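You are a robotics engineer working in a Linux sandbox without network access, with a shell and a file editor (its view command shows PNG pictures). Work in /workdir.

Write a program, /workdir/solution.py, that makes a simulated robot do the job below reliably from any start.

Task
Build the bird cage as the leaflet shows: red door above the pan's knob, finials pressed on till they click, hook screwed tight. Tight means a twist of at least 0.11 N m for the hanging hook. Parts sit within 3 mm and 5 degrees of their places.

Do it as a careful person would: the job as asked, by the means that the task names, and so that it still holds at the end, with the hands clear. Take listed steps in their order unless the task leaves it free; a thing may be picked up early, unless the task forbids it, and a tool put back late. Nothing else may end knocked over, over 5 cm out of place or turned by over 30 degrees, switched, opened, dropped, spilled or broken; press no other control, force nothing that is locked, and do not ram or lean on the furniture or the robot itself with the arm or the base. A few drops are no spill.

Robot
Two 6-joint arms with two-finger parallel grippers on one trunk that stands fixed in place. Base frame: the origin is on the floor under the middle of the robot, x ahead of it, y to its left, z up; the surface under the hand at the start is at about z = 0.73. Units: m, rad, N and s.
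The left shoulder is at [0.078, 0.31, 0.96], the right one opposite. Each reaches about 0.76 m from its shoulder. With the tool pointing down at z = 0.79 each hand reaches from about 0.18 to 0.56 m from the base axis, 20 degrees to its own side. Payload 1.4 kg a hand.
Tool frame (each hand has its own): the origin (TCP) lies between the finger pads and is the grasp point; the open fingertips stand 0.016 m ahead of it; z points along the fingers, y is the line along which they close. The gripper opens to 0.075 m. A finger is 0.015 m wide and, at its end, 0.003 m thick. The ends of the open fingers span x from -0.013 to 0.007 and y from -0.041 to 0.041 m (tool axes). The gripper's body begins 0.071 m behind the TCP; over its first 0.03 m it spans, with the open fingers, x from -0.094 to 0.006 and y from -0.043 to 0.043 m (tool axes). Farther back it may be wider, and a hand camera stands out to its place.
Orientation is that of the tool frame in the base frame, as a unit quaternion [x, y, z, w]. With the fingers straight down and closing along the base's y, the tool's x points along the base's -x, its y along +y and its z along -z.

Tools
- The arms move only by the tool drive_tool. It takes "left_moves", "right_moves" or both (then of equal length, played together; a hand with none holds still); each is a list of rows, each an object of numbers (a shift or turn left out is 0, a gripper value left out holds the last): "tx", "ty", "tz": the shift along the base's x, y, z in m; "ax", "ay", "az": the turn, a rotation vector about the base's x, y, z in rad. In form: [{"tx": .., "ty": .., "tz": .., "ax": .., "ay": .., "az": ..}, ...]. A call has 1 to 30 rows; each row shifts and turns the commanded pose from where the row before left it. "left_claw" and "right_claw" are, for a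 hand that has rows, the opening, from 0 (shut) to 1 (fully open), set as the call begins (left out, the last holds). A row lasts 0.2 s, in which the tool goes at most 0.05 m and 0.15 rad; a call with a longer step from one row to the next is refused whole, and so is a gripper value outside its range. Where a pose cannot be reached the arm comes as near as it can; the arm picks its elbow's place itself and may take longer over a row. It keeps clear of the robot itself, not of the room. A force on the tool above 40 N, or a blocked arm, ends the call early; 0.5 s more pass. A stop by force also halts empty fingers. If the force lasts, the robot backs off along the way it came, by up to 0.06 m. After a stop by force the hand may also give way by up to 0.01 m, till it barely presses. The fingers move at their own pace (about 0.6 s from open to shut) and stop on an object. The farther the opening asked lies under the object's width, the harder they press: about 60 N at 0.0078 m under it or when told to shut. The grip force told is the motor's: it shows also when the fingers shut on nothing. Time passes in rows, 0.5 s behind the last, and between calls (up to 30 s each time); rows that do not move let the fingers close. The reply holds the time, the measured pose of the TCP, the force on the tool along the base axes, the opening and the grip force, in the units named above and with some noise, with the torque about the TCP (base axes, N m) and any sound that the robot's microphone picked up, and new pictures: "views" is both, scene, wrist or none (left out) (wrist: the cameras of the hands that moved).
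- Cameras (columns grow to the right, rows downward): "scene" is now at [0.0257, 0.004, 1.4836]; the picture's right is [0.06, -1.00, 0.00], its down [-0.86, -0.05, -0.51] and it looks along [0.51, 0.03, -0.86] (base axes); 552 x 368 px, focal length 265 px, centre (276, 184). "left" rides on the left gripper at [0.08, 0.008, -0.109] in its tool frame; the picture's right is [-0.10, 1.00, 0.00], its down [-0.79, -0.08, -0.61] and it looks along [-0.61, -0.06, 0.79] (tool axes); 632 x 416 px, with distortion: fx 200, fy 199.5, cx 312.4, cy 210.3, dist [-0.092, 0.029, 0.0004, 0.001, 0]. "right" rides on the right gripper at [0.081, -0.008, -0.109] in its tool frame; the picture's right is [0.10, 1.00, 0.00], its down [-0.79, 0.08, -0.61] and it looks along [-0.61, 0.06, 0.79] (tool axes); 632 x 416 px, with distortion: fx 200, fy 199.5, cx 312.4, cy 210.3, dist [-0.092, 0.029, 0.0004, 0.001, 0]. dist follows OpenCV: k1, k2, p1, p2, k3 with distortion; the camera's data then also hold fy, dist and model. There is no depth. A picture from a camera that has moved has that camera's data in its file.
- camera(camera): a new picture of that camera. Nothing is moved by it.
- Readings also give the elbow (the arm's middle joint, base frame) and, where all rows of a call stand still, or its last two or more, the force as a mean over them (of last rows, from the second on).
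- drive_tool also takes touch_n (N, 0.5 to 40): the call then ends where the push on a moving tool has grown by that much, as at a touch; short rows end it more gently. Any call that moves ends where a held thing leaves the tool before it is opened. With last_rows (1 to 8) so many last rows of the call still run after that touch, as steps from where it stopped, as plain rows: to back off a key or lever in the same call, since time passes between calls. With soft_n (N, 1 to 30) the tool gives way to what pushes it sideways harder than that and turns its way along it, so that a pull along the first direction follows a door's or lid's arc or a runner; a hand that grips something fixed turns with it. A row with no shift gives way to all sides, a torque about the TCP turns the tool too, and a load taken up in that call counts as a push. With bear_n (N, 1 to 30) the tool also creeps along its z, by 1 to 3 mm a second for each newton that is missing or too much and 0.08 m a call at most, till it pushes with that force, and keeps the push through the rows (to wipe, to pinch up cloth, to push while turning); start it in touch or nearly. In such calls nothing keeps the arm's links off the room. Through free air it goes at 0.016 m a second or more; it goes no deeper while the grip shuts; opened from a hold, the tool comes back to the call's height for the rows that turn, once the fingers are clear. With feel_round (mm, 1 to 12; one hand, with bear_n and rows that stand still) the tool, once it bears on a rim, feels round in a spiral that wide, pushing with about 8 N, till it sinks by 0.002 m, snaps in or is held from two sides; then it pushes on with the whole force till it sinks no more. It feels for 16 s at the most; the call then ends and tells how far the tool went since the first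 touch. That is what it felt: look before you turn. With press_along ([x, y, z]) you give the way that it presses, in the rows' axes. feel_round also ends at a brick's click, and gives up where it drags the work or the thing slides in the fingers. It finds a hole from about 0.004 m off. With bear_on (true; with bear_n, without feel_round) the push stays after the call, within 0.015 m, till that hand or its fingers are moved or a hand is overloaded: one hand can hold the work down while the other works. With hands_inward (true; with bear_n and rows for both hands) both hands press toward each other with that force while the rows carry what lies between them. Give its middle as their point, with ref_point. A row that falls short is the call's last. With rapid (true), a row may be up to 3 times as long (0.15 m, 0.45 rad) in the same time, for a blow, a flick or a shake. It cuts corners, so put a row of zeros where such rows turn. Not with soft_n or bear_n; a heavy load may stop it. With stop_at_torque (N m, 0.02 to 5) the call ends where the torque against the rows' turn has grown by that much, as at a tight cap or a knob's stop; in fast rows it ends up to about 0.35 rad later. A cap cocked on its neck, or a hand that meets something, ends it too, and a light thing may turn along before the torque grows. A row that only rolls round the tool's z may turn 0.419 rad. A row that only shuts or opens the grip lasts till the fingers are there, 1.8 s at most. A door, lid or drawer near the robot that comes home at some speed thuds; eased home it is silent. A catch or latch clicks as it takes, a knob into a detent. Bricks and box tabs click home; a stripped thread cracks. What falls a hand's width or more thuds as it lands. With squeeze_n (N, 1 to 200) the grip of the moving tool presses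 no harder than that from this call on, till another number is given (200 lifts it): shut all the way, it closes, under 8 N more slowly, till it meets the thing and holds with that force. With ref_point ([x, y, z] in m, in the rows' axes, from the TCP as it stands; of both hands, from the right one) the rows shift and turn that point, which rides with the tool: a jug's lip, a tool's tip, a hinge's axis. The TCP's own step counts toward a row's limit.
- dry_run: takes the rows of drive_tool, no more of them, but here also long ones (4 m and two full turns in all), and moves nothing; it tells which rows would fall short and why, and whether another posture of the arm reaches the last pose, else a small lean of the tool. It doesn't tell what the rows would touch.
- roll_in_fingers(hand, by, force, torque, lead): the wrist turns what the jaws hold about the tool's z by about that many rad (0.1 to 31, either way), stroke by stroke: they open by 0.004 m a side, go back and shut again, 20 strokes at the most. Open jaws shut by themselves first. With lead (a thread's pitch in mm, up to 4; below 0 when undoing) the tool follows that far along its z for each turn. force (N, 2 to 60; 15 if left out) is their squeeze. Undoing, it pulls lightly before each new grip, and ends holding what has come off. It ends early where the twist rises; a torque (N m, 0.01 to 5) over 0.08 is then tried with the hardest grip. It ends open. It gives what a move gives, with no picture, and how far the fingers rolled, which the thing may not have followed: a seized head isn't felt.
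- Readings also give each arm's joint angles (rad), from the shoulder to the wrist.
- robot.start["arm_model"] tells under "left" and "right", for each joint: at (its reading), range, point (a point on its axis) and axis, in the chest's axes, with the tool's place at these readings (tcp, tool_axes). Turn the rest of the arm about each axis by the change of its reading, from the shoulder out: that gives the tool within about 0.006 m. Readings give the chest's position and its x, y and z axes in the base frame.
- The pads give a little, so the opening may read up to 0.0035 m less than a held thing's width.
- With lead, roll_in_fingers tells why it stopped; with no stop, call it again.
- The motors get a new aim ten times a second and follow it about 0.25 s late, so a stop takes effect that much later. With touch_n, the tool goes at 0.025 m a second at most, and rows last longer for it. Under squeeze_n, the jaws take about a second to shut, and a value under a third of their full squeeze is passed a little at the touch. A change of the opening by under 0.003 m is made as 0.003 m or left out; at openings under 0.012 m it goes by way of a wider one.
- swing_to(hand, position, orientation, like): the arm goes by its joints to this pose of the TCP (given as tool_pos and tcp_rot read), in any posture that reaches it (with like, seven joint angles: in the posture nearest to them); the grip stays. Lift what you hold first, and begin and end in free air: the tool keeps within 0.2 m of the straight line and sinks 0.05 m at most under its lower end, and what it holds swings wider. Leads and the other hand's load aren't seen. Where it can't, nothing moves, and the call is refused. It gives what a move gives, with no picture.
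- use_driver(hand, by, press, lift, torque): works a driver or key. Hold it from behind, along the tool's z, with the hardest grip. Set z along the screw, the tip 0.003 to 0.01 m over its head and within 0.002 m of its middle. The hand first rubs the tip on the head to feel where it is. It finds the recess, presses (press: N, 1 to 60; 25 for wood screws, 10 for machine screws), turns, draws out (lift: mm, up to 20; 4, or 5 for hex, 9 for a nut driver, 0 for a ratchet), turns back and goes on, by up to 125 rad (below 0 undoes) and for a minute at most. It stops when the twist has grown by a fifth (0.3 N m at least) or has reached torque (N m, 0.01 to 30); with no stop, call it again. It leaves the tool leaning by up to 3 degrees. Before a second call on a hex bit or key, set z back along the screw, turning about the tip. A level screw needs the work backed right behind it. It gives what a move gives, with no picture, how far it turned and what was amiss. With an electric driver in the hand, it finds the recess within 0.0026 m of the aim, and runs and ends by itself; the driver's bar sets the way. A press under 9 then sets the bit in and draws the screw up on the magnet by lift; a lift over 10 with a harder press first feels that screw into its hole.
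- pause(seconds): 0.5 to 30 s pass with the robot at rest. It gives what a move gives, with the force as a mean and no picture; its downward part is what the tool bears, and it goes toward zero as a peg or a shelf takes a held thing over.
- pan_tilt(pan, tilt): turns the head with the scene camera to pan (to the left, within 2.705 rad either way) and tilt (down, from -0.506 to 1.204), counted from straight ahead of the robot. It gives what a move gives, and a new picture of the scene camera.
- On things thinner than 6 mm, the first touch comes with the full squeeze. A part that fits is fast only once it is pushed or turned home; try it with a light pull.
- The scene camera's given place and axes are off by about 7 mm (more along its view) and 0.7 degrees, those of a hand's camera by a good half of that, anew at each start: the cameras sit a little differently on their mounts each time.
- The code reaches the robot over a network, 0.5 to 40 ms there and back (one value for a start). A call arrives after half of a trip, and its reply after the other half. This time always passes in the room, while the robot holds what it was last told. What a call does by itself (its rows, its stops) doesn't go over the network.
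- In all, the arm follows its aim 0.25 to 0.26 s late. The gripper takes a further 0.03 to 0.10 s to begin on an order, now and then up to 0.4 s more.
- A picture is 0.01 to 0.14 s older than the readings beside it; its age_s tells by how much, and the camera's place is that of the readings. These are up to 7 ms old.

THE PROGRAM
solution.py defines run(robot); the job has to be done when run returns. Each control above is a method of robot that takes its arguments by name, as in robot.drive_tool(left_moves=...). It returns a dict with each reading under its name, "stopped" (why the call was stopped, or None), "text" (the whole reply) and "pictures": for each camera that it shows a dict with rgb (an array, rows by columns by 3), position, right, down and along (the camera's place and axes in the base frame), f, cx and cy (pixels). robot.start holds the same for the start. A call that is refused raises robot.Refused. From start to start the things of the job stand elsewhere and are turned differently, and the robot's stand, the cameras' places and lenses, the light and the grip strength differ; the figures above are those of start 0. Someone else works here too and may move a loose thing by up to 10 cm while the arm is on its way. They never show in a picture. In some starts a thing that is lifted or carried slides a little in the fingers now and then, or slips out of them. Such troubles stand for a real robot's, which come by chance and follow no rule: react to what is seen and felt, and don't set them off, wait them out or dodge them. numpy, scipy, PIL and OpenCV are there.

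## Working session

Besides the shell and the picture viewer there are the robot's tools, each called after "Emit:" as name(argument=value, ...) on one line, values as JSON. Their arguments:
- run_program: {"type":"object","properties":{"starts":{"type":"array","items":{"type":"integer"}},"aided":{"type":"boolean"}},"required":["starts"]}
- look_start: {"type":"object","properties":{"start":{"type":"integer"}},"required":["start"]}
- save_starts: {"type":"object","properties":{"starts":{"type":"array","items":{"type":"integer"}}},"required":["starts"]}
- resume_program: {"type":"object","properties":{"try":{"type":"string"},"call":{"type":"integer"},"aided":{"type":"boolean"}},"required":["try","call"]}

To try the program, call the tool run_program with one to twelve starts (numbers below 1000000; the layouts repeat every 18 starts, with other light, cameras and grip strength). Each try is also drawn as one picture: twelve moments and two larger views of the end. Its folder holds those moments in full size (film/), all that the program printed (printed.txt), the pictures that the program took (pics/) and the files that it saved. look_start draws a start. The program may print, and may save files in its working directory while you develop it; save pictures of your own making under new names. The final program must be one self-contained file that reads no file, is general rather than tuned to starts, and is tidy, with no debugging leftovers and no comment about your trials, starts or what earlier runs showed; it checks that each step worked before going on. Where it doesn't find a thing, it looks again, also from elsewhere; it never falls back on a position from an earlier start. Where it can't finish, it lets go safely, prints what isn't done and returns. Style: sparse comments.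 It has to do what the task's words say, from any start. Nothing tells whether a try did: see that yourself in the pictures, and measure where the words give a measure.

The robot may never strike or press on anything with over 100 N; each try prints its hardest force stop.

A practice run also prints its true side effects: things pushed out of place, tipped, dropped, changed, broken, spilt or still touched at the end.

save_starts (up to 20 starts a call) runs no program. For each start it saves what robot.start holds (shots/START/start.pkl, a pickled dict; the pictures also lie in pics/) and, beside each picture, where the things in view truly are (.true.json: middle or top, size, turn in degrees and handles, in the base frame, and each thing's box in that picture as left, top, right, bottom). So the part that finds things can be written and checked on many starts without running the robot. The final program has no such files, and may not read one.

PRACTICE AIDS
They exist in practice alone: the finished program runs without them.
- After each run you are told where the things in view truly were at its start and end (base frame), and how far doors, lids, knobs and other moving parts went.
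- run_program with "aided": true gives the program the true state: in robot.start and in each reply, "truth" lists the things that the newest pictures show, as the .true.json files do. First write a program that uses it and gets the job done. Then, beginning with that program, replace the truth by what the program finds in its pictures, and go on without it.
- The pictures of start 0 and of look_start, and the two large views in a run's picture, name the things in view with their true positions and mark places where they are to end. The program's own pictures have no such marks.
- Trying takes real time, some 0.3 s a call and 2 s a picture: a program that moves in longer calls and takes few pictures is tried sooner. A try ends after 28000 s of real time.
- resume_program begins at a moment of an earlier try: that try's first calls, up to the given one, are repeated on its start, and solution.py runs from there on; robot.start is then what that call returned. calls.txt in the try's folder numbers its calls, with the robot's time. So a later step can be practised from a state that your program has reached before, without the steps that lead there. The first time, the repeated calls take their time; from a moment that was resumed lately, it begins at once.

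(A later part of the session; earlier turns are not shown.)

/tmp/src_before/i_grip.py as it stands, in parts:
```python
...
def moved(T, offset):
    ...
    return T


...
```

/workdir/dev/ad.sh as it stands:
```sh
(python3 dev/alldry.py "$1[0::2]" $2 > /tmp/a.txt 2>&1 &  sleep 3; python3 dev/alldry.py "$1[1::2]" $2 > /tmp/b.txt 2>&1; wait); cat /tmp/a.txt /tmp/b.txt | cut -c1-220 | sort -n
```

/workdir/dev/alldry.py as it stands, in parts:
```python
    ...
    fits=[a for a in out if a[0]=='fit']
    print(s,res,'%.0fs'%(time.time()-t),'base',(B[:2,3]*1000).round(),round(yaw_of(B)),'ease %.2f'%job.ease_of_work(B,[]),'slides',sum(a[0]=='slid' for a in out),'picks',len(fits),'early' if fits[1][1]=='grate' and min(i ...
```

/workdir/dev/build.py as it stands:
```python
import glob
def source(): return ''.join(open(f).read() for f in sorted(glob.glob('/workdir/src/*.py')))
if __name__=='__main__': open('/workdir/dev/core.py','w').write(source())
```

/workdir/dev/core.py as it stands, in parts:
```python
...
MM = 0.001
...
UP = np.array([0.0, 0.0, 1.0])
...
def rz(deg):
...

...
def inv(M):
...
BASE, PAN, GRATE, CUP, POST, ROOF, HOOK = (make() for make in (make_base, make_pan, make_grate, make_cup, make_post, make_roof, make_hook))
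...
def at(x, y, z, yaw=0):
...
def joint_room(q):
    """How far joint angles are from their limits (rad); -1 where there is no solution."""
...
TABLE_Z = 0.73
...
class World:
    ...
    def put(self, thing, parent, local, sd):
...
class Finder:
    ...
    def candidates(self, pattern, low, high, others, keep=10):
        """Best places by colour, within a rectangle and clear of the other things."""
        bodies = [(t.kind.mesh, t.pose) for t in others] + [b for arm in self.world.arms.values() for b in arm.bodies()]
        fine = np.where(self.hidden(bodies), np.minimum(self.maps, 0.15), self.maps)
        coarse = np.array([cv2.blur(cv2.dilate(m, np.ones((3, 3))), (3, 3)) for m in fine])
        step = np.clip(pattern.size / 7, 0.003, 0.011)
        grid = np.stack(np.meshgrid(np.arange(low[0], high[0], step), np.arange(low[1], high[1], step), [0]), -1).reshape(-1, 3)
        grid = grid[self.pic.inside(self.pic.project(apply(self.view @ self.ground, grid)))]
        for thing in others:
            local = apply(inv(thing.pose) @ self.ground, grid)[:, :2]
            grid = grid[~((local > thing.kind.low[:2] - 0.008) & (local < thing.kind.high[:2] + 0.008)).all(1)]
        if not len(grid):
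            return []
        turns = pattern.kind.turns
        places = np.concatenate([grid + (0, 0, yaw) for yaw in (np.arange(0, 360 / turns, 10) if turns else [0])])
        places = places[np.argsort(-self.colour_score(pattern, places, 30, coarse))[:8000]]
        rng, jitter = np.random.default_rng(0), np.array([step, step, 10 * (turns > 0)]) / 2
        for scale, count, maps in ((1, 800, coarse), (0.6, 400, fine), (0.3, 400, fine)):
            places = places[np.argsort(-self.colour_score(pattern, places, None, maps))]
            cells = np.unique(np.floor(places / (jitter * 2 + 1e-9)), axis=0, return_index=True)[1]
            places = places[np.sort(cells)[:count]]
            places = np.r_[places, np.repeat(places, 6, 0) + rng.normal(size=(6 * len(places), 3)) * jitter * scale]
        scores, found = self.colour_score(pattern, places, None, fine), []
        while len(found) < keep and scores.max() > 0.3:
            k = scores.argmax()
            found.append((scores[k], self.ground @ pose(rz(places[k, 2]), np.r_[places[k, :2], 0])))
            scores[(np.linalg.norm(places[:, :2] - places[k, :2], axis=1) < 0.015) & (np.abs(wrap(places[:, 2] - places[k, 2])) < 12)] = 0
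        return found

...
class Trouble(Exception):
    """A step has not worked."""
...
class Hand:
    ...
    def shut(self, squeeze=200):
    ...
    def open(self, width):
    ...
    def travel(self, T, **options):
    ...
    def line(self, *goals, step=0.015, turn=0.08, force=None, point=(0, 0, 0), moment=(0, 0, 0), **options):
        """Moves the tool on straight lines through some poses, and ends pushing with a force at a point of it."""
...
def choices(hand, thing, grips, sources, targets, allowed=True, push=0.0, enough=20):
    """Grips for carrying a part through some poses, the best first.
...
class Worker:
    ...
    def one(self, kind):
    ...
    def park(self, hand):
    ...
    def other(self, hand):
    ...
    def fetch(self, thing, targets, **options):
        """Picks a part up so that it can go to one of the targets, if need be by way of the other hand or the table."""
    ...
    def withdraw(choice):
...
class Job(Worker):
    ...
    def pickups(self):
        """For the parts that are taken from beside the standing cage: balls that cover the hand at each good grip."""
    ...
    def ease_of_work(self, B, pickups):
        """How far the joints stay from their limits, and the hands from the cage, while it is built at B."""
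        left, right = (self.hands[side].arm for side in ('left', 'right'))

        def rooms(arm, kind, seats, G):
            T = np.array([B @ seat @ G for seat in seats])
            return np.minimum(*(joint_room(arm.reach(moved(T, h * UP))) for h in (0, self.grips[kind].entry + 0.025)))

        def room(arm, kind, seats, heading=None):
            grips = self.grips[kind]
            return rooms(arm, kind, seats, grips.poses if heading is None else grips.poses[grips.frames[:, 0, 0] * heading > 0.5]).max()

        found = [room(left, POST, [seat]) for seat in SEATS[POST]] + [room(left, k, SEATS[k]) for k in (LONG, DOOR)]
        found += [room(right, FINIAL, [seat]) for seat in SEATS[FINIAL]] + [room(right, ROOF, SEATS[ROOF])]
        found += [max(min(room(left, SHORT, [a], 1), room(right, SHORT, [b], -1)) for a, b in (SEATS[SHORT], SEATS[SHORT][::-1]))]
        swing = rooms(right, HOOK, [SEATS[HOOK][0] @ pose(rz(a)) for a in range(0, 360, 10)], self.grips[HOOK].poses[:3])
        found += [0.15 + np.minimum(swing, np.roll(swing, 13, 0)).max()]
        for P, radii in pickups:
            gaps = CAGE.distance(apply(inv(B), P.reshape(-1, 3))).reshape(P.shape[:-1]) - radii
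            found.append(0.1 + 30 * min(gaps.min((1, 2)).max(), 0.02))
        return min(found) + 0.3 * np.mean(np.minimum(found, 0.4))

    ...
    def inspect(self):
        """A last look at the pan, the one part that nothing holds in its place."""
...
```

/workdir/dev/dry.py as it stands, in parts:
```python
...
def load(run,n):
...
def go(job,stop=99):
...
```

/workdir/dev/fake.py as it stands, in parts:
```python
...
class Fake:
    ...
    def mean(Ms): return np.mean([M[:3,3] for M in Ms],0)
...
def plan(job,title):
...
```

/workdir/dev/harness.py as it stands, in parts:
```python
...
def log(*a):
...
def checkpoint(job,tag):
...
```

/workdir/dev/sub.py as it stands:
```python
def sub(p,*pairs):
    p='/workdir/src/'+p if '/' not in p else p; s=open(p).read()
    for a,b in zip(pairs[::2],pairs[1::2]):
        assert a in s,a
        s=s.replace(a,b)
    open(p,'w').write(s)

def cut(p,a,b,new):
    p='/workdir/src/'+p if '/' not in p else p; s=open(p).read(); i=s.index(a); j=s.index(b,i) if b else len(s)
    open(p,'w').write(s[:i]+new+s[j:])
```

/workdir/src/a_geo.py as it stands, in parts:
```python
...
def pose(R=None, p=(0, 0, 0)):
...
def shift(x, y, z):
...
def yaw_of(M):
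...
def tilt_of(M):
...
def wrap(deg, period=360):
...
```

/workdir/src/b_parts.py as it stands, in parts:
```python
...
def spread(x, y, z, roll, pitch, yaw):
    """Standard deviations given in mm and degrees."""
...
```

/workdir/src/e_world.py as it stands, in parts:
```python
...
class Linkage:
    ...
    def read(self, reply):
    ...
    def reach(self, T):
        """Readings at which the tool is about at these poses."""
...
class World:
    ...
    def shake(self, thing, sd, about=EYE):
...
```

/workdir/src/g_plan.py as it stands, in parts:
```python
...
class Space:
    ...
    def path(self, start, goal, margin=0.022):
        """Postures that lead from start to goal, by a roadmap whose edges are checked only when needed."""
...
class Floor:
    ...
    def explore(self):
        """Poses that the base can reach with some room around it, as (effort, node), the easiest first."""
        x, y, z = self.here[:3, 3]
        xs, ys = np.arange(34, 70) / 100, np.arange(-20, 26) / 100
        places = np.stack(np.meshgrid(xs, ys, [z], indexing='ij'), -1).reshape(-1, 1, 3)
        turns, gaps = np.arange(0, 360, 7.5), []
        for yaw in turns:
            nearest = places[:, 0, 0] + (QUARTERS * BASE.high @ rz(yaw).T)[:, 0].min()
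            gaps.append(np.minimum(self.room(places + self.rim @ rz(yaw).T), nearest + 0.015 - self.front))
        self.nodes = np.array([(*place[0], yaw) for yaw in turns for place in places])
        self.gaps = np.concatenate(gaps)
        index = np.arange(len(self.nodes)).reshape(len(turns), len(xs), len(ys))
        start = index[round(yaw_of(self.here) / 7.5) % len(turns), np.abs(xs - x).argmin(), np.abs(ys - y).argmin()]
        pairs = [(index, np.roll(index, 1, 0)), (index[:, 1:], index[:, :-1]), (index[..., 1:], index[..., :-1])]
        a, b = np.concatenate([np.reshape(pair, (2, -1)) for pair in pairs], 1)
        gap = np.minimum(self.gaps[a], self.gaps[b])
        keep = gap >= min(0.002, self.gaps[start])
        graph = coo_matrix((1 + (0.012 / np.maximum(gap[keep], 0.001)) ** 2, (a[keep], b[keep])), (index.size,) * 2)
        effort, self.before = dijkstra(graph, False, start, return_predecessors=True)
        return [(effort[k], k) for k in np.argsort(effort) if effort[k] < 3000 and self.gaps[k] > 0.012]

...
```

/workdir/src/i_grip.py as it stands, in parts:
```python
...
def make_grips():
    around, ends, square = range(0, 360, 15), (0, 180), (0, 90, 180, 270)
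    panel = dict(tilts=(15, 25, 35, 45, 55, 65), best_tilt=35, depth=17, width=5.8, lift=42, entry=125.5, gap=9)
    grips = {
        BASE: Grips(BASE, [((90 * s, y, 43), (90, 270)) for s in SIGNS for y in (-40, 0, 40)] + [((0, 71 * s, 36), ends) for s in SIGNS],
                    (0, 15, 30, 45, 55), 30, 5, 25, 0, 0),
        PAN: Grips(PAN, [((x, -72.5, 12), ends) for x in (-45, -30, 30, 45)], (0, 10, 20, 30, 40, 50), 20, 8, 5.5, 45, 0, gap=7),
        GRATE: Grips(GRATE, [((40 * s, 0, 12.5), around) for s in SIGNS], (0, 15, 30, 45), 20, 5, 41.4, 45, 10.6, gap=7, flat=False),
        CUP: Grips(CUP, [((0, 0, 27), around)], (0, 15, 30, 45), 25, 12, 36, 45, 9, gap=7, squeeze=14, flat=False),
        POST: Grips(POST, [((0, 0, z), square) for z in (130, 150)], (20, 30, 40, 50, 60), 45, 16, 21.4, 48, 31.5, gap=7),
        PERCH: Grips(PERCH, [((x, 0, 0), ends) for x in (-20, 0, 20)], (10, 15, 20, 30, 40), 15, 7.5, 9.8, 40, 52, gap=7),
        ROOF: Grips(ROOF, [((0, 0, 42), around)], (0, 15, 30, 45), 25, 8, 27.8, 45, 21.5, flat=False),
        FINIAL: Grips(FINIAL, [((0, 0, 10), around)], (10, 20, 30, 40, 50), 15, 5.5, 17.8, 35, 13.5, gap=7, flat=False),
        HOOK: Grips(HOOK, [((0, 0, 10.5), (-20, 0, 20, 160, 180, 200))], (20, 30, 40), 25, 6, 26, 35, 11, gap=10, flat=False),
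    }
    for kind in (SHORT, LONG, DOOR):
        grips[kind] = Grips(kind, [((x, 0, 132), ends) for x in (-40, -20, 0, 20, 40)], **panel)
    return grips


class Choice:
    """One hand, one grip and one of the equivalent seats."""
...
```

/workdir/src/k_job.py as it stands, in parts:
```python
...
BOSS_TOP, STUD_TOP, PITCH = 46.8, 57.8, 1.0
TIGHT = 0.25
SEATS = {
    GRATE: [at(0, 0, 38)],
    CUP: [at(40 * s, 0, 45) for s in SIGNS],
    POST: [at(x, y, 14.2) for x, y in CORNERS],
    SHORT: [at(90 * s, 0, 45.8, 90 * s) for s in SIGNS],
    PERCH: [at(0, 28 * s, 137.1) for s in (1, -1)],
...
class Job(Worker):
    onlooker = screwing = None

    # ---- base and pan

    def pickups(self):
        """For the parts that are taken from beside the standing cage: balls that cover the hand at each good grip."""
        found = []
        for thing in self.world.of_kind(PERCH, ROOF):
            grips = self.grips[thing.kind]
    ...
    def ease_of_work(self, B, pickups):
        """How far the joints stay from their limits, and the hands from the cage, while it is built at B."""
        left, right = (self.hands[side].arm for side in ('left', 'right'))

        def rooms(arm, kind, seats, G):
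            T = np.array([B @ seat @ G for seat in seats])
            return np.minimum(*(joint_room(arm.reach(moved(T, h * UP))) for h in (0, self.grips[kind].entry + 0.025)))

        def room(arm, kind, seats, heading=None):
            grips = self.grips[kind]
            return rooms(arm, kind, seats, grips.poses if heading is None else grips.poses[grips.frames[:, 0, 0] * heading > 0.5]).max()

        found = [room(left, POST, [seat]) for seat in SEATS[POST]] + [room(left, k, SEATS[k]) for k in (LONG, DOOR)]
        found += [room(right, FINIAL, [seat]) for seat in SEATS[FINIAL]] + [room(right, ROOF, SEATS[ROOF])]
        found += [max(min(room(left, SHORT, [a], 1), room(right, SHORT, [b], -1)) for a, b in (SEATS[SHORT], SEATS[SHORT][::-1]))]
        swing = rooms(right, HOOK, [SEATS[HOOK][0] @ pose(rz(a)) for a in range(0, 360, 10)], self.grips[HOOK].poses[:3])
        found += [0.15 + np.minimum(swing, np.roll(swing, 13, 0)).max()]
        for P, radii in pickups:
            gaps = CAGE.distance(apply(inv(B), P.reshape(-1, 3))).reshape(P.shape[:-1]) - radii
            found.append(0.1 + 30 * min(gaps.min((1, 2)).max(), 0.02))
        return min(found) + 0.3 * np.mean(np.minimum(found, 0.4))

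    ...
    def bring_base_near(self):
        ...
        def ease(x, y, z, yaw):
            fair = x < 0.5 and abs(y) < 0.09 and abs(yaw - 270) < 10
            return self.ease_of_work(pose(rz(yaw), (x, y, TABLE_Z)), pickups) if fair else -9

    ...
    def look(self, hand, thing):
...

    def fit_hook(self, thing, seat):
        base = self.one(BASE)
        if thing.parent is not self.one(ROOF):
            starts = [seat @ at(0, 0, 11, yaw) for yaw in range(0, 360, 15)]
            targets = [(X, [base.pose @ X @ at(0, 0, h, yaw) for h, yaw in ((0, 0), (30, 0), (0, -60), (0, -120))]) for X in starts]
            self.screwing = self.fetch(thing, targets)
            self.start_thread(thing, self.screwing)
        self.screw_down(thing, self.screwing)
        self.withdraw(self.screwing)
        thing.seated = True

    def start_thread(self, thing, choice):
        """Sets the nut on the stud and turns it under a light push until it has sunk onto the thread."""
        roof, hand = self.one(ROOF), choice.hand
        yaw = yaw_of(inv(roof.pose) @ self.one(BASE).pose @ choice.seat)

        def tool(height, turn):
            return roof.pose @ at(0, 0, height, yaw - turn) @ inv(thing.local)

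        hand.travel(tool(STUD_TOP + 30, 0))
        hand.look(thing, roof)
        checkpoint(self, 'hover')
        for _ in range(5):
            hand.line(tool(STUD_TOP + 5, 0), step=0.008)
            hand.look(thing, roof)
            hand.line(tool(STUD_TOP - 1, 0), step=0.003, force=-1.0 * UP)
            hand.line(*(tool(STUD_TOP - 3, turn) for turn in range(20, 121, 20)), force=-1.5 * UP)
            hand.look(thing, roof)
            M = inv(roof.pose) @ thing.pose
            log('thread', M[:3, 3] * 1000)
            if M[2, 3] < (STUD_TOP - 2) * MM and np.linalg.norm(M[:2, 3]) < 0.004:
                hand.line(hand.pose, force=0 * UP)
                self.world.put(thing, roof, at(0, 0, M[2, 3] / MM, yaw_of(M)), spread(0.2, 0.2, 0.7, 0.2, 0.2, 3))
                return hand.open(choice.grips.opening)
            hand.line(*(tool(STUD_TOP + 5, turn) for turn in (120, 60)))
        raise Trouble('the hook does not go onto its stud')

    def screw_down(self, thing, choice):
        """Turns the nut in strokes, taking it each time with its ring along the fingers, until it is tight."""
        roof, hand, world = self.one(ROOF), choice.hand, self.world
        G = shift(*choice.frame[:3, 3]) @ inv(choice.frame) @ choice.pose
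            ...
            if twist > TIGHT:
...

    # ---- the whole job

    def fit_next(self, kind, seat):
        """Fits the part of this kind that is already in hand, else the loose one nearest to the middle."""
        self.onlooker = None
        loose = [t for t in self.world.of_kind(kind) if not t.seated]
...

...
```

```bash
cd /workdir && python3 - <<'E'
import sys; sys.path.insert(0,'dev')
from sub import *
sub('g_plan.py',"np.arange(34, 70)","np.arange(37, 70)")
s=open('dev/alldry.py').read()
s=s.replace("'early' if fits[1][1]=='grate' and min(i for i,a in enumerate(out) if a is fits[1])<max(i for i,a in enumerate(out) if a[0]=='slid') else ''","'early' if len(fits)>1 and fits[1][1]=='grate' and min(i for i,a in enumerate(out) if a is fits[1])<max([0]+[i for i,a in enumerate(out) if a[0]=='slid']) else ''")
open('dev/alldry.py','w').write(s)
E
time bash dev/ad.sh "range(18)" 5
```

```text
0 FAIL step 2: the base cannot be brought within reach 4s base [410.  50.] -83 ease -0.76 slides 6 picks 1  relays 0 low []
1 ok 7s base [370.  50.] -83 ease 0.24 slides 5 picks 2 early relays 0 low []
2 ok 9s base [380.  20.] -90 ease 0.41 slides 21 picks 2 early relays 0 low []
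3 ok 8s base [370.  50.] -90 ease 0.25 slides 5 picks 2 early relays 0 low []
4 ok 8s base [370.  10.] -90 ease 0.45 slides 6 picks 2  relays 0 low []
5 ok 7s base [370.  50.] -90 ease 0.26 slides 5 picks 2  relays 0 low []
6 ok 6s base [370.  10.] -90 ease 0.45 slides 6 picks 2  relays 0 low []
7 ok 5s base [380.  20.] -90 ease 0.41 slides 8 picks 2 early relays 0 low []
8 ok 5s base [400. -80.] -97 ease 0.23 slides 4 picks 2  relays 0 low []
9 ok 7s base [370. -30.] -98 ease 0.42 slides 5 picks 3  relays 0 low []
10 ok 6s base [380. -10.] -98 ease 0.35 slides 6 picks 2  relays 0 low []
11 ok 6s base [370.  50.] -83 ease 0.24 slides 5 picks 2  relays 0 low []
12 ok 5s base [370. -30.] -90 ease 0.42 slides 5 picks 2  relays 0 low []
13 FAIL step 2: the base cannot be brought within reach 3s base [492. 130.] -90 ease -1.02 slides 0 picks 1  relays 0 low []
14 ok 6s base [380.  20.] -90 ease 0.41 slides 4 picks 2  relays 0 low []
15 ok 6s base [380. -40.] -90 ease 0.40 slides 6 picks 2  relays 0 low []
16 ok 6s base [370. -30.] -97 ease 0.42 slides 5 picks 2  relays 0 low []
17 FAIL step 2: the base cannot be brought within reach 3s base [430.  50.] -82 ease -0.76 slides 6 picks 1  relays 0 low []
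real	0m59.157s
user	1m53.692s
sys	0m0.802s
```

```bash
cd /workdir && cat > dev/x2.py <<'E'
import sys; sys.path.insert(0,'/workdir/dev')
from dry import *
import io,contextlib
from fake import plan
ims=[]
for s in eval(sys.argv[1]):
    job=load('fake',s); out=[]; core.log=lambda *a:out.append(a)
    ims.append(plan(job,s))
    try:
        with contextlib.redirect_stdout(io.StringIO()): go(job,3)
    except Trouble as e: print(e)
    ims.append(plan(job,s))
    for a in out:
        if a[0]=='work pose': print(s,a)
    pk=job.pickups()
    print('front',job.front)
    for x in np.arange(0.37,0.47,0.02):
        print('%.2f'%x,[' '.join('%5.2f'%job.ease_of_work(pose(rz(270),(x,y,TABLE_Z)),p) for y in np.arange(-0.08,0.09,0.02)) for p in ([],pk)])
cv2.imwrite('/workdir/v/a.png',np.vstack([np.hstack(ims[i:i+2]) for i in range(0,len(ims),2)]))
E
python3 dev/x2.py "[0,13,17]"
```

```text
the base cannot be brought within reach
0 ('work pose', array([   410.,     50.,    730., 277500.]), np.float64(-0.76), np.float64(-0.76), np.float64(-1.07))
0 ('work pose', array([   410.,     50.,    730., 277500.]), np.float64(-0.76), np.float64(-0.76), np.float64(-0.76))
front 0.316101954309771
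0.37 [' 0.16  0.28  0.40  0.43  0.44  0.41  0.31  0.17 -0.77', ' 0.17  0.29  0.40  0.43  0.44  0.41  0.32  0.17 -0.76']
0.39 [' 0.16  0.28  0.40  0.36  0.37  0.37  0.30 -0.77 -0.77', ' 0.15  0.28  0.40  0.36  0.37  0.37  0.30 -0.76 -0.76']
0.41 [' 0.14  0.26  0.38  0.33  0.26  0.25  0.18 -0.77 -0.77', '-0.04  0.23  0.38  0.33  0.27  0.25  0.18 -0.76 -0.77']
0.43 [' 0.11  0.23  0.32  0.31  0.17 -0.77 -0.77 -0.77 -0.78', '-0.32 -0.11  0.14  0.31  0.17 -0.76 -0.76 -0.77 -0.77']
0.45 ['-0.96  0.15  0.20  0.21 -0.77 -0.77 -0.78 -0.78 -0.98', '-0.97 -0.34 -0.11  0.15 -0.76 -0.76 -0.77 -0.77 -0.96']
the base cannot be brought within reach
13 ('work pose', array([   490.,    130.,    730., 270000.]), np.float64(-9.0), np.float64(-9.0), np.float64(-1.01))
front 0.2379176685254143
0.37 [' 0.16  0.28  0.40  0.43  0.44  0.41  0.32  0.17 -0.77', '-0.10 -0.10 -0.10 -0.09 -0.09  0.21  0.32  0.17 -0.76']
0.39 [' 0.16  0.28  0.40  0.36  0.37  0.37  0.30 -0.77 -0.77', '-0.67 -0.67 -0.67 -0.52 -0.09 -0.03  0.30 -0.76 -0.76']
0.41 [' 0.14  0.26  0.38  0.33  0.26  0.25  0.18 -0.77 -0.77', '-0.90 -0.90 -0.89 -0.52 -0.10 -0.10  0.19 -0.76 -0.77']
0.43 [' 0.11  0.23  0.32  0.31  0.17 -0.77 -0.77 -0.77 -0.78', '-0.91 -0.90 -0.90 -0.53 -0.10 -0.77 -0.76 -0.77 -0.77']
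0.45 ['-0.96  0.15  0.20  0.21 -0.77 -0.77 -0.78 -0.78 -0.98', '-0.97 -0.91 -0.90 -0.53 -0.77 -0.77 -0.77 -0.77 -0.96']
the base cannot be brought within reach
17 ('work pose', array([   430.,     50.,    730., 277500.]), np.float64(-0.76), np.float64(-0.76), np.float64(-1.08))
17 ('work pose', array([   430.,     50.,    730., 277500.]), np.float64(-0.76), np.float64(-0.76), np.float64(-0.76))
front 0.33499999999999996
0.37 [' 0.16  0.28  0.40  0.43  0.44  0.41  0.32  0.17 -0.77', ' 0.17  0.29  0.40  0.43  0.44  0.41  0.32  0.17 -0.76']
0.39 [' 0.15  0.28  0.40  0.36  0.37  0.37  0.30 -0.77 -0.77', ' 0.16  0.28  0.40  0.36  0.37  0.37  0.30 -0.76 -0.76']
0.41 [' 0.13  0.26  0.38  0.33  0.26  0.25  0.18 -0.77 -0.77', ' 0.14  0.26  0.38  0.34  0.27  0.25  0.18 -0.76 -0.77']
0.43 [' 0.11  0.23  0.32  0.31  0.17 -0.77 -0.77 -0.77 -0.78', ' 0.11  0.23  0.32  0.31  0.17 -0.76 -0.76 -0.77 -0.77']
0.45 ['-0.96  0.15  0.20  0.21 -0.77 -0.77 -0.78 -0.78 -0.98', '-0.95  0.01  0.20  0.22 -0.76 -0.76 -0.77 -0.77 -0.96']
```

View /workdir/v/a.png

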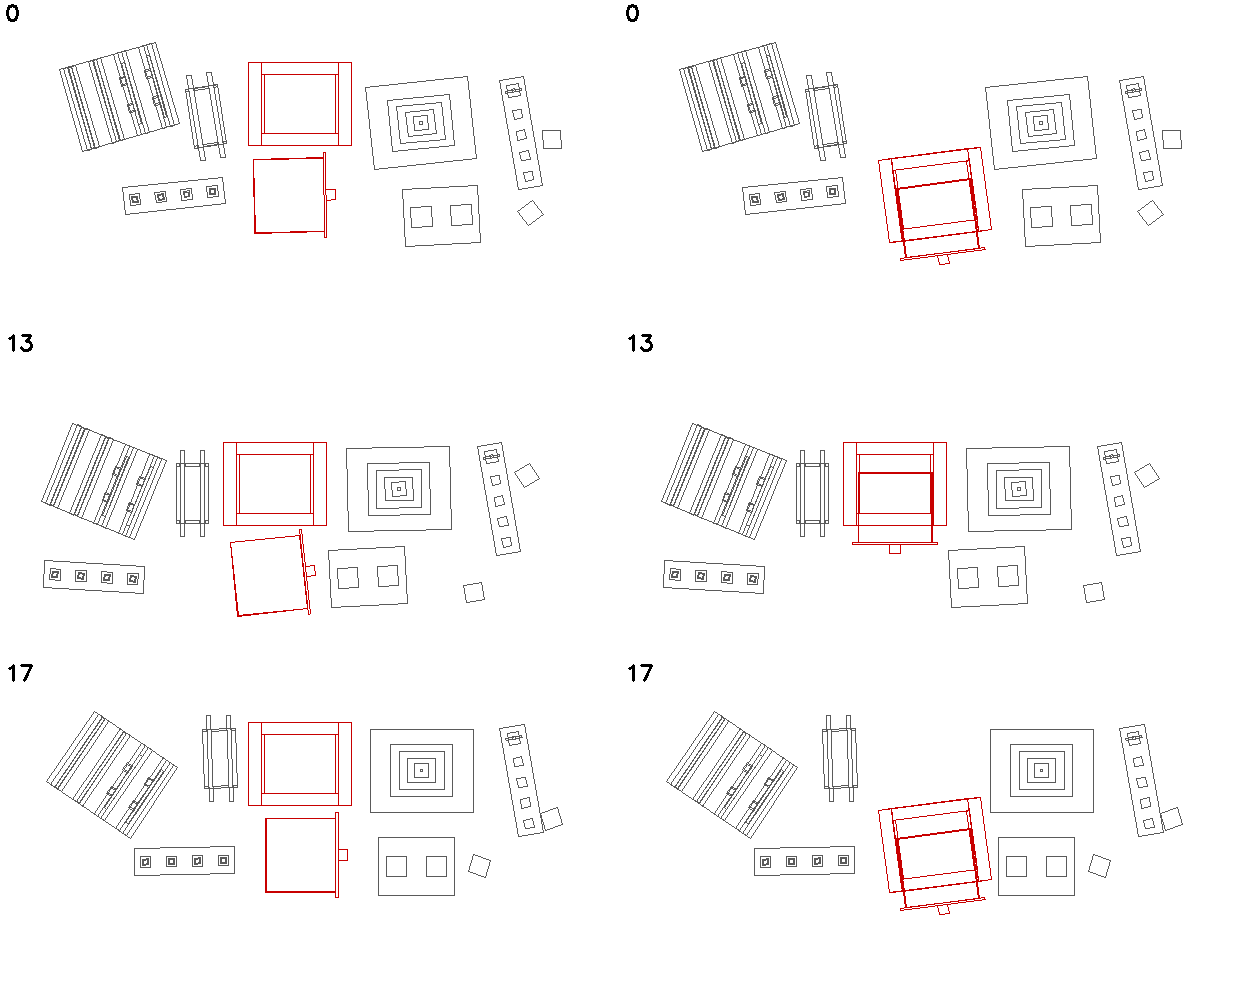

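```bash
cd /workdir && ls shots/0/pics shots/13/pics; python3 - <<'E'
import cv2,glob,numpy as np
ims=[cv2.imread(glob.glob(f'shots/{s}/pics/*scene.png')[0]) for s in (0,13,17,8)]
cv2.imwrite('v/a.png',np.vstack([np.hstack(ims[:2]),np.hstack(ims[2:])]))
E
```

```text
shots/0/pics:
000_left.json
000_left.png
000_left.true.json
000_right.json
000_right.png
000_right.true.json
000_scene.json
000_scene.png
000_scene.true.json

shots/13/pics:
000_left.json
000_left.png
000_left.true.json
000_right.json
000_right.png
000_right.true.json
000_scene.json
000_scene.png
000_scene.true.json
```

View /workdir/v/a.png

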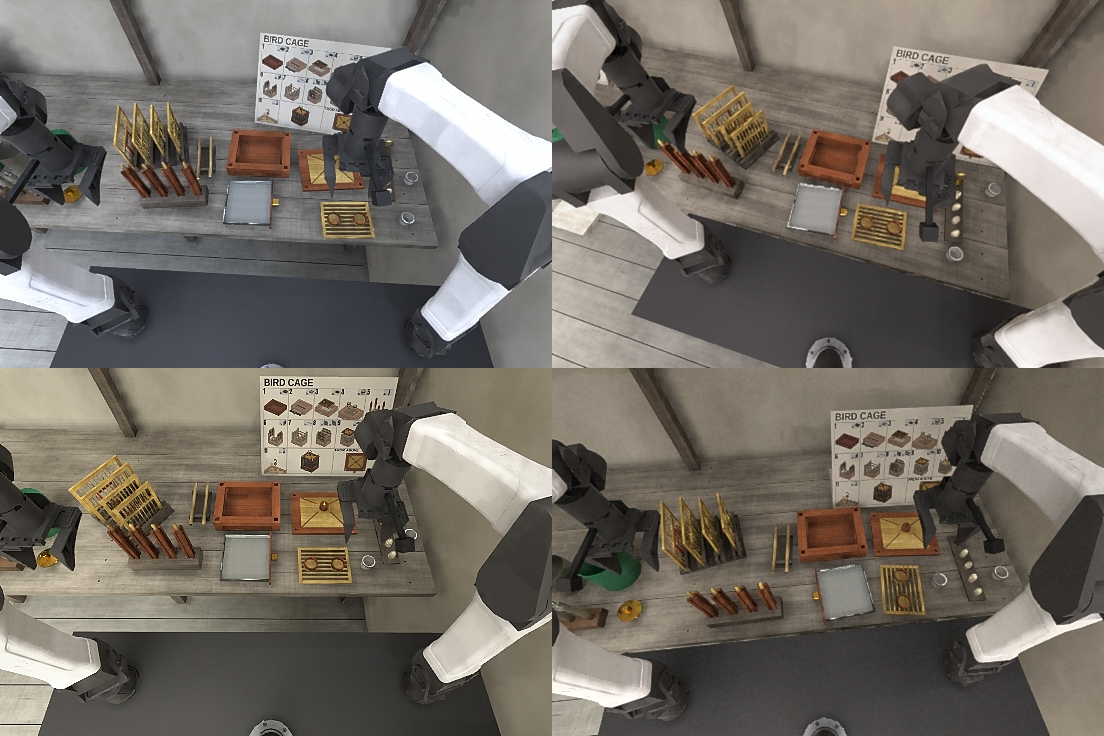

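```bash
cd /workdir && cat > dev/x3.py <<'E'
import sys; sys.path.insert(0,'/workdir/dev')
from dry import *
import inspect,textwrap
src=textwrap.dedent(inspect.getsource(Job.ease_of_work)).replace('return min(found) + 0.3 * np.mean(np.minimum(found, 0.4))','return found')
exec(src,vars(core))
job=load('fake',0)
print('                 '+' '.join('%5s'%s for s in 'P0 P1 P2 P3 long door F0 F1 F2 F3 roof short hook'.split()))
for x in (0.40,0.42,0.44):
  for y in (0.03,0.05,0.07):
    for yaw in (255,262.5,270,277.5,285):
        print('%.2f %.2f %5.1f '%(x,y,yaw),' '.join('%5.2f'%f for f in core.ease_of_work(job,pose(rz(yaw),(x,y,TABLE_Z)),[])))
E
python3 dev/x3.py
```

```text
                    P0    P1    P2    P3  long  door    F0    F1    F2    F3  roof short  hook
0.40 0.03 255.0   0.78  0.95  0.81  0.74  0.02  0.38  0.95  0.42  0.76  0.75  0.81 -0.87  0.08
0.40 0.03 262.5   0.75  0.94  0.87  0.72  0.21  0.55  0.90  0.41  0.79  0.76  0.80  0.10  0.11
0.40 0.03 270.0   0.65  0.95  0.89  0.69  0.39  0.64  0.92  0.42  0.77  0.78  0.81  0.33  0.19
0.40 0.03 277.5   0.63  0.92  0.88  0.69  0.47  0.67  0.96  0.43  0.78  0.81  0.80  0.41  0.16
0.40 0.03 285.0   0.72  0.91  0.88  0.69  0.60  0.74  0.93  0.46  0.81  0.84  0.81  0.24  0.08
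0.40 0.05 255.0   0.82  0.94  0.79  0.75 -0.06  0.31  0.91  0.34  0.78  0.69  0.73 -0.91 -0.85
0.40 0.05 262.5   0.77  0.94  0.85  0.72  0.22  0.52  0.96  0.32  0.82  0.73  0.73 -1.00  0.02
0.40 0.05 270.0   0.67  0.90  0.92  0.70  0.36  0.61  0.98  0.33  0.81  0.75  0.73  0.21  0.07
0.40 0.05 277.5   0.60  0.87  0.92  0.66  0.44  0.66  0.95  0.34  0.83  0.78  0.73  0.43 -0.85
0.40 0.05 285.0   0.69  0.85  0.91  0.67  0.59  0.73  0.87  0.37  0.83  0.81  0.73  0.35 -0.85
0.40 0.07 255.0   0.87  0.95  0.78  0.71 -0.16  0.27  0.94  0.25  0.83  0.59  0.65 -1.00 -0.85
0.40 0.07 262.5   0.82  0.90  0.83  0.68  0.21  0.47  0.97  0.24  0.84  0.66  0.65 -1.00 -0.85
0.40 0.07 270.0   0.72  0.88  0.90  0.66  0.34  0.58  0.97  0.24  0.85  0.71  0.65  0.10 -0.85
0.40 0.07 277.5   0.61  0.87  0.94  0.66  0.41  0.63  0.89  0.25  0.83  0.74  0.65  0.32 -0.85
0.40 0.07 285.0   0.66  0.84  0.94  0.65  0.57  0.72  0.80  0.27  0.86  0.76  0.65  0.42 -0.85
0.42 0.03 255.0   0.82  0.90  0.77  0.73 -1.00  0.32  0.92  0.33  0.81  0.72  0.73 -1.00 -0.85
0.42 0.03 262.5   0.77  0.90  0.84  0.72  0.09  0.53  0.98  0.32  0.82  0.78  0.73  0.09 -0.85
0.42 0.03 270.0   0.66  0.95  0.83  0.72  0.29  0.62  0.97  0.34  0.83  0.82  0.73  0.31 -0.85
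0.42 0.03 277.5   0.57  0.96  0.89  0.73  0.45  0.68  0.90  0.35  0.82  0.84  0.73  0.41  0.11
0.42 0.03 285.0   0.67  0.93  0.94  0.72  0.56  0.71  0.83  0.38  0.83  0.85  0.73  0.21 -0.85
0.42 0.05 255.0   0.85  0.89  0.76  0.74 -1.00  0.28  0.92  0.25  0.85  0.62  0.65 -1.00 -0.85
0.42 0.05 262.5   0.80  0.95  0.84  0.73  0.10  0.50  0.96  0.24  0.81  0.70  0.65 -1.00 -0.85
0.42 0.05 270.0   0.70  0.94  0.90  0.70  0.29  0.59  0.94  0.25  0.85  0.73  0.65  0.20 -0.85
0.42 0.05 277.5   0.61  0.95  0.89  0.70  0.43  0.65  0.85  0.26  0.86  0.76  0.65  0.41 -0.85
0.42 0.05 285.0   0.68  0.93  0.89  0.69  0.52  0.70  0.76  0.29  0.86  0.78  0.65  0.32 -0.85
0.42 0.07 255.0   0.88  0.94  0.79  0.75 -1.00  0.22  0.97  0.16  0.89  0.52  0.57 -1.00 -0.85
0.42 0.07 262.5   0.82  0.94  0.82  0.74  0.09  0.43  0.96  0.15  0.86  0.60  0.56 -1.00 -0.85
0.42 0.07 270.0   0.72  0.94  0.88  0.72  0.29  0.56  0.88  0.16  0.87  0.69  0.57  0.08 -0.85
0.42 0.07 277.5   0.63  0.91  0.96  0.68  0.40  0.62  0.78  0.17  0.90  0.73  0.56  0.29 -0.85
0.42 0.07 285.0   0.65  0.88  0.94  0.67  0.49  0.70  0.70  0.19  0.90  0.75  0.57  0.41 -0.85
0.44 0.03 255.0   0.81  0.96  0.73  0.79 -1.00  0.28  0.95  0.23  0.86  0.64  0.64 -1.00 -0.85
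0.44 0.03 262.5   0.69  0.94  0.73  0.77 -1.00  0.51  0.98  0.24  0.86  0.74  0.64  0.06 -0.85
0.44 0.03 270.0   0.58  0.91  0.77  0.77  0.17  0.61  0.90  0.25  0.83  0.79  0.64  0.28 -0.85
0.44 0.03 277.5   0.46  0.89  0.86  0.75  0.38  0.71  0.80  0.26  0.87  0.82  0.64  0.40 -0.85
0.44 0.03 285.0   0.54  0.90  0.96  0.74  0.52  0.72  0.72  0.30  0.89  0.86  0.64  0.18 -0.85
0.44 0.05 255.0   0.88  0.94  0.80  0.75 -1.00  0.27  0.97  0.16  0.87  0.55  0.57 -1.00 -0.85
0.44 0.05 262.5   0.80  0.90  0.80  0.73 -1.00  0.45  0.92  0.15  0.88  0.64  0.57 -1.00 -0.85
0.44 0.05 270.0   0.68  0.89  0.80  0.72  0.17  0.58  0.84  0.16  0.89  0.72  0.57  0.17 -0.85
0.44 0.05 277.5   0.56  0.94  0.84  0.74  0.37  0.68  0.74  0.17  0.88  0.78  0.57  0.38 -0.85
0.44 0.05 285.0   0.59  0.97  0.94  0.74  0.51  0.68  0.66  0.21  0.93  0.82  0.57  0.29 -0.85
0.44 0.07 255.0   0.92  0.91  0.83  0.74 -1.00  0.16  0.95  0.08  0.89  0.45  0.49 -1.00 -0.85
0.44 0.07 262.5   0.85  0.89  0.81  0.74 -1.00  0.38  0.86  0.06  0.93  0.53  0.48 -1.00 -0.85
0.44 0.07 270.0   0.75  0.95  0.87  0.72  0.17  0.55  0.77  0.08  0.91  0.62  0.49  0.06 -0.85
0.44 0.07 277.5   0.65  0.95  0.86  0.69  0.36  0.65  0.68  0.09  0.92  0.70  0.48  0.26 -0.85
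0.44 0.07 285.0   0.63  0.95  0.91  0.70  0.48  0.66  0.59  0.11  0.94  0.74  0.49  0.39 -0.85
```

```bash
cd /workdir && cat dev/sub.py && python3 - <<'E'
import sys; sys.path.insert(0,'dev')
from sub import *
sub('k_job.py','''        swing = rooms(right, HOOK, [SEATS[HOOK][0] @ pose(rz(a)) for a in range(0, 360, 10)], self.grips[HOOK].poses[:3])
        found += [0.15 + np.minimum(swing, np.roll(swing, 13, 0)).max()]
''','''        swings = [rooms(arm, HOOK, SEATS[HOOK][0] @ HEADINGS[::2], self.grips[HOOK].poses[:3]) for arm in (right, left)]
        found += [0.15 + max(np.minimum(swing, np.roll(swing, span, 0)).max() for swing in swings[:hands]) for hands, span in ((1, 8), (2, 13))]
''',
'''TIGHT = 0.25
''','''TIGHT = 0.25
HEADINGS = np.array([pose(rz(a)) for a in range(0, 360, 5)])
''',
"x < 0.5 and abs(y) < 0.09 and abs(yaw - 270) < 10","x < 0.48 and abs(y) < 0.13 and abs(yaw - 270) < 20",
"    onlooker = screwing = None","    onlooker = None")
cut('k_job.py','    def fit_hook(self','    # ---- the whole job','''    def fit_hook(self, thing, seat):
        if thing.parent is not self.one(ROOF):
            self.start_thread(thing, seat)
        self.screw_down(thing)
        thing.seated = True

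    def start_thread(self, thing, seat):
        """Sets the nut on the stud and turns it under a light push until it has sunk onto the thread."""
        base, roof = self.one(BASE), self.one(ROOF)
        targets = [(X, [base.pose @ X @ at(0, 0, h, yaw) for h, yaw in ((0, 0), (30, 0), (0, -40), (0, -80))])
                   for X in seat @ at(0, 0, 11) @ HEADINGS[::3]]
        choice = self.fetch(thing, targets)
        hand, yaw = choice.hand, yaw_of(inv(roof.pose) @ base.pose @ choice.seat)

        def tool(height, turn):
            return roof.pose @ at(0, 0, height, yaw - turn) @ inv(thing.local)

        hand.travel(tool(STUD_TOP + 30, 0))
        hand.look(thing, roof)
        checkpoint(self, 'hover')
        for _ in range(5):
            hand.line(tool(STUD_TOP + 5, 0), step=0.008)
            hand.look(thing, roof)
            hand.line(tool(STUD_TOP - 1, 0), step=0.003, force=-1.0 * UP)
            hand.line(*(tool(STUD_TOP - 3, turn) for turn in (20, 40, 60, 40, 20, 0, 20, 40, 60, 80)), force=-1.5 * UP)
            hand.look(thing, roof)
            M = inv(roof.pose) @ thing.pose
            log('thread', M[:3, 3] * 1000)
            if M[2, 3] < (STUD_TOP - 2) * MM and np.linalg.norm(M[:2, 3]) < 0.004:
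                hand.line(hand.pose, force=0 * UP)
                self.world.put(thing, roof, at(0, 0, M[2, 3] / MM, yaw_of(M)), spread(0.2, 0.2, 0.7, 0.2, 0.2, 3))
                hand.open(choice.grips.opening)
                return self.withdraw(choice)
            hand.line(*(tool(STUD_TOP + 5, turn) for turn in (80, 40)))
        raise Trouble('the hook does not go onto its stud')

    def widest_swing(self, thing):
        """The hand and the grip that can turn the hook farthest in one stroke, and the headings that they reach."""
        grips, found = self.grips[HOOK], []
        for hand, index in product(self.hands.values(), range(3)):
            axis = self.one(ROOF).pose @ shift(0, 0, thing.local[2, 3])
            reached = np.tile(joint_room(hand.arm.reach(axis @ HEADINGS @ grips.poses[index])) > 0.08, 2)
            first = np.argmax(reached[1:] & ~reached[:-1]) + 1
            headings = 5 * (first + np.arange(min(np.argmin(reached[first:]), 34)))
            found.append((len(headings), Choice(hand, grips, index, None, 0), headings))
        _, choice, headings = max(found, key=lambda f: f[0])
        if len(headings) < 25:
            raise Trouble('no hand has room to turn the hook')
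        return choice, headings

    def screw_down(self, thing):
        """Turns the nut in strokes, taking it each time with its ring along the fingers, until it is tight."""
        roof, world, (choice, headings) = self.one(ROOF), self.world, self.widest_swing(thing)
        hand, middle = choice.hand, np.median(headings)

        def tool(heading):
            return roof.pose @ at(0, 0, thing.local[2, 3] / MM, heading) @ choice.pose

        def heading():
            return middle + wrap(yaw_of(inv(roof.pose) @ hand.pose @ inv(choice.pose)) - middle)

        def arc(end):
            return [tool(a) for a in np.linspace(heading(), end, 8)[1:]]

        def along_ring(within):
            return headings[np.abs(wrap(headings - yaw_of(thing.local), 180)) < within]

        self.park(self.other(hand))
        hand.travel(moved(tool(along_ring(35)[-1]), 0.07 * UP), width=choice.grips.opening)
        hand.look(roof)
        hand.line(moved(tool(along_ring(35)[-1]), 0.02 * UP), step=0.01)
        hand.look(roof)
        hand.line(tool(along_ring(35)[-1]), step=0.008)
        snug = False
        for _ in range(60):
            hand.look(roof)
            log('screw', thing.local[:3, 3] * 1000, round(yaw_of(thing.local)), thing.fit, snug)
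            if thing.fit < 0.3:
                thing.astray = True
                raise Trouble('the hook has come off its stud')
            hand.line(*arc(along_ring(33)[-1]), turn=0.13)
            hand.shut(200 if snug else 20)
            start, twist = heading(), 0.0
            if snug:
                for k, end in enumerate(np.arange(start - 2, max(start - 32, headings[0]), -2)):
                    hand.line(tool(end), force=0 * UP)
                    twist = hand.torque[2]
                    log('  twist', k, twist)
                    if twist > TIGHT or (k > 3 and twist < 0.05):
                        break
                snug = twist >= 0.05
            else:
                push = 1.5 if thing.local[2, 3] > (STUD_TOP - 5) * MM else 0
                snug = not hand.line(*arc(headings[0]), turn=0.1, force=-push * UP, stop_at_torque=0.11)
            hand.line(hand.pose, force=0 * UP)
            turned = start - heading()
            thing.local = thing.local @ at(0, 0, -PITCH * turned / 360, -turned)
            world.shake(thing, spread(0, 0, 0.2, 0, 0, 8))
            hand.open(choice.grips.opening)
            if twist > TIGHT:
                hand.look(roof)
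                log('tight', thing.local[:3, 3] * 1000, twist)
                self.withdraw(choice)
                if thing.local[2, 3] < (BOSS_TOP + 2) * MM:
                    return
                raise Trouble('the hook binds before it is down')
        raise Trouble('the hook does not get tight')

''')
sub('i_grip.py',"(-20, 0, 20, 160, 180, 200)","(0, 180, -20, 20, 160, 200)")
E
python3 - <<'E'
import sys; sys.path.insert(0,'/workdir/dev')
from dry import *
g=make_grips()[HOOK]; print([(round(yaw_of(f)),round(180-tilt_of(p))) for f,p in zip(g.frames,g.poses)])
E
time bash dev/ad.sh "range(18)"
```

```text
def sub(p,*pairs):
    p='/workdir/src/'+p if '/' not in p else p; s=open(p).read()
    for a,b in zip(pairs[::2],pairs[1::2]):
        assert a in s,a
        s=s.replace(a,b)
    open(p,'w').write(s)

def cut(p,a,b,new):
    p='/workdir/src/'+p if '/' not in p else p; s=open(p).read(); i=s.index(a); j=s.index(b,i) if b else len(s)
    open(p,'w').write(s[:i]+new+s[j:])
[(0, 20), (0, 30), (0, 40), (180, 20), (180, 30), (180, 40), (-20, 20), (-20, 30), (-20, 40), (20, 20), (20, 30), (20, 40), (160, 20), (160, 30), (160, 40), (-160, 20), (-160, 30), (-160, 40)]
0 ok 41s base [410.  50.] -83 ease 0.42 slides 6 picks 20  relays 1 low [('finial', -0.21)]
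1 FAIL step 22: no grip takes the hook to its place 45s base [370.  50.] -75 ease 0.49 slides 5 picks 19 early relays 1 low []
2 ok 46s base [390.  50.] -83 ease 0.48 slides 20 picks 20 early relays 1 low []
3 ok 49s base [370.  60.] -83 ease 0.51 slides 5 picks 20 early relays 1 low []
4 ok 37s base [380.  60.] -83 ease 0.50 slides 6 picks 20  relays 1 low []
5 FAIL step 22: no clear way for the left hand 44s base [370.  60.] -82 ease 0.51 slides 5 picks 20  relays 1 low []
6 ok 47s base [370.  10.] -90 ease 0.45 slides 6 picks 20  relays 1 low []
7 FAIL step 22: no clear way for the left hand 49s base [390.  60.] -83 ease 0.46 slides 5 picks 20  relays 1 low []
8 ok 48s base [400. -80.] -98 ease 0.23 slides 4 picks 20  relays 1 low [('short panel', -0.22), ('plain panel', -0.32)]
9 ok 45s base [370. -30.] -98 ease 0.42 slides 5 picks 21  relays 1 low []
10 ok 38s base [380. -10.] -97 ease 0.39 slides 6 picks 20  relays 1 low []
11 FAIL step 22: no clear way for the left hand 51s base [370.  60.] -83 ease 0.51 slides 5 picks 20  relays 1 low []
12 FAIL step 22: no clear way for the right hand 39s base [370. -30.] -90 ease 0.42 slides 5 picks 20  relays 1 low []
13 FAIL step 22: no clear way for the left hand 41s base [370. 100.] -75 ease 0.35 slides 5 picks 21 early relays 0 low [('finial', -0.27)]
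14 FAIL step 22: no clear way for the left hand 38s base [370.  20.] -90 ease 0.43 slides 5 picks 20  relays 1 low []
15 ok 40s base [380. -20.] -90 ease 0.41 slides 6 picks 20  relays 1 low []
16 FAIL step 22: no clear way for the right hand 32s base [370. -30.] -97 ease 0.42 slides 5 picks 20  relays 1 low []
17 ok 33s base [430.  50.] -82 ease 0.33 slides 6 picks 20  relays 1 low [('door panel', -0.51), ('finial', -0.28)]
real	6m42.327s
user	12m44.284s
sys	0m2.372s
```

```bash
cd /workdir && python3 - <<'E'
import sys; sys.path.insert(0,'dev')
from sub import *
cut('k_job.py',"        hand.travel(moved(tool(along_ring(35)[-1]), 0.07 * UP)","        snug = False",'''        hand.travel(moved(tool(middle), 0.05 * choice.away @ tool(middle)[:3, :3].T @ choice.pose[:3, :3].T * 0), width=choice.grips.opening)
''')
cut('k_job.py',"        hand.travel(moved(tool(middle), 0.05 * choice.away","        snug = False",'''        away = rz(yaw_of(roof.pose) + middle) @ choice.away
        hand.travel(moved(tool(middle), 0.06 * away), width=choice.grips.opening)
        for back in (0.025, 0):
            hand.look(roof)
            hand.line(moved(tool(middle), back * away), step=0.008)
''')
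E
python3 dev/why.py "[1]"; cat > dev/x4.py <<'E'
import sys; sys.path.insert(0,'/workdir/dev')
from why import *
job=load('fake',101); thing=job.one(HOOK); g=job.grips[HOOK]; base=job.one(BASE); hand=job.hands['right']
print(thing.pose[:3,3],yaw_of(thing.pose))
print([(round(yaw_of(c.frame)),round(180-tilt_of(c.pose)),round(c.score,2)) for c in choices(hand,thing,g,[],[(None,[thing.pose,moved(thing.pose,.035*UP)])])])
seat=SEATS[HOOK][0]
targets = [(X, [base.pose @ X @ at(0, 0, h, yaw) for h, yaw in ((0, 0), (30, 0), (0, -40), (0, -80))]) for X in seat @ at(0, 0, 11) @ HEADINGS[::3]]
print([(round(yaw_of(c.frame)),round(180-tilt_of(c.pose)),round(c.score,2)) for c in choices(hand,thing,g,[],targets)])
for i in range(3): print((100*joint_room(hand.arm.reach(base.pose@seat@at(0,0,11)@HEADINGS[::2]@g.poses[i]))).astype(int))
E
python3 dev/x4.py
```

```text
1 22 no grip takes the hook to its place ('fit', 'finial', 'right', np.float64(-0.08), 'tilt 30', array([ 0.,  0., 10.]), np.float64(-120.00000000000001)) ['fit_next', 'fit_hook', 'start_thread', 'fetch', 'shift_on_table']
[ 0.6 -0.3  0.7] -68.149561710865
[]
[(-160, 30, np.float64(0.21)), (20, 30, np.float64(0.21)), (0, 30, np.float64(0.21)), (180, 30, np.float64(0.21)), (160, 40, np.float64(0.2)), (-20, 40, np.float64(0.2)), (-20, 40, np.float64(0.2)), (0, 40, np.float64(0.2)), (0, 40, np.float64(0.2)), (20, 40, np.float64(0.2)), (180, 40, np.float64(0.2)), (20, 40, np.float64(0.2)), (-20, 40, np.float64(0.2)), (160, 40, np.float64(0.2)), (-160, 40, np.float64(0.2)), (160, 40, np.float64(0.2)), (-160, 40, np.float64(0.2)), (180, 40, np.float64(0.2)), (-160, 40, np.float64(0.2)), (20, 40, np.float64(0.2))]
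[-100 -100 -100 -100 -100 -100   -9    2   10   13   15   17   17   17   16   14   12    9    0  -14 -100 -100 -100 -100 -100 -100 -100 -100 -100 -100 -100 -100 -100 -100 -100 -100]
[-100 -100 -100 -100 -100   -9   11   22   30   36   41   44   46   46   44   40   34   27   19    5  -18 -100 -100 -100 -100 -100 -100 -100 -100 -100 -100 -100 -100 -100 -100 -100]
[-100 -100 -100 -100 -100    0   24   38   51   61   69   74   77   76   73   67   58   47   34   18   -9 -100 -100 -100 -100 -100 -100 -100 -100 -100 -100 -100 -100 -100 -100 -100]
```

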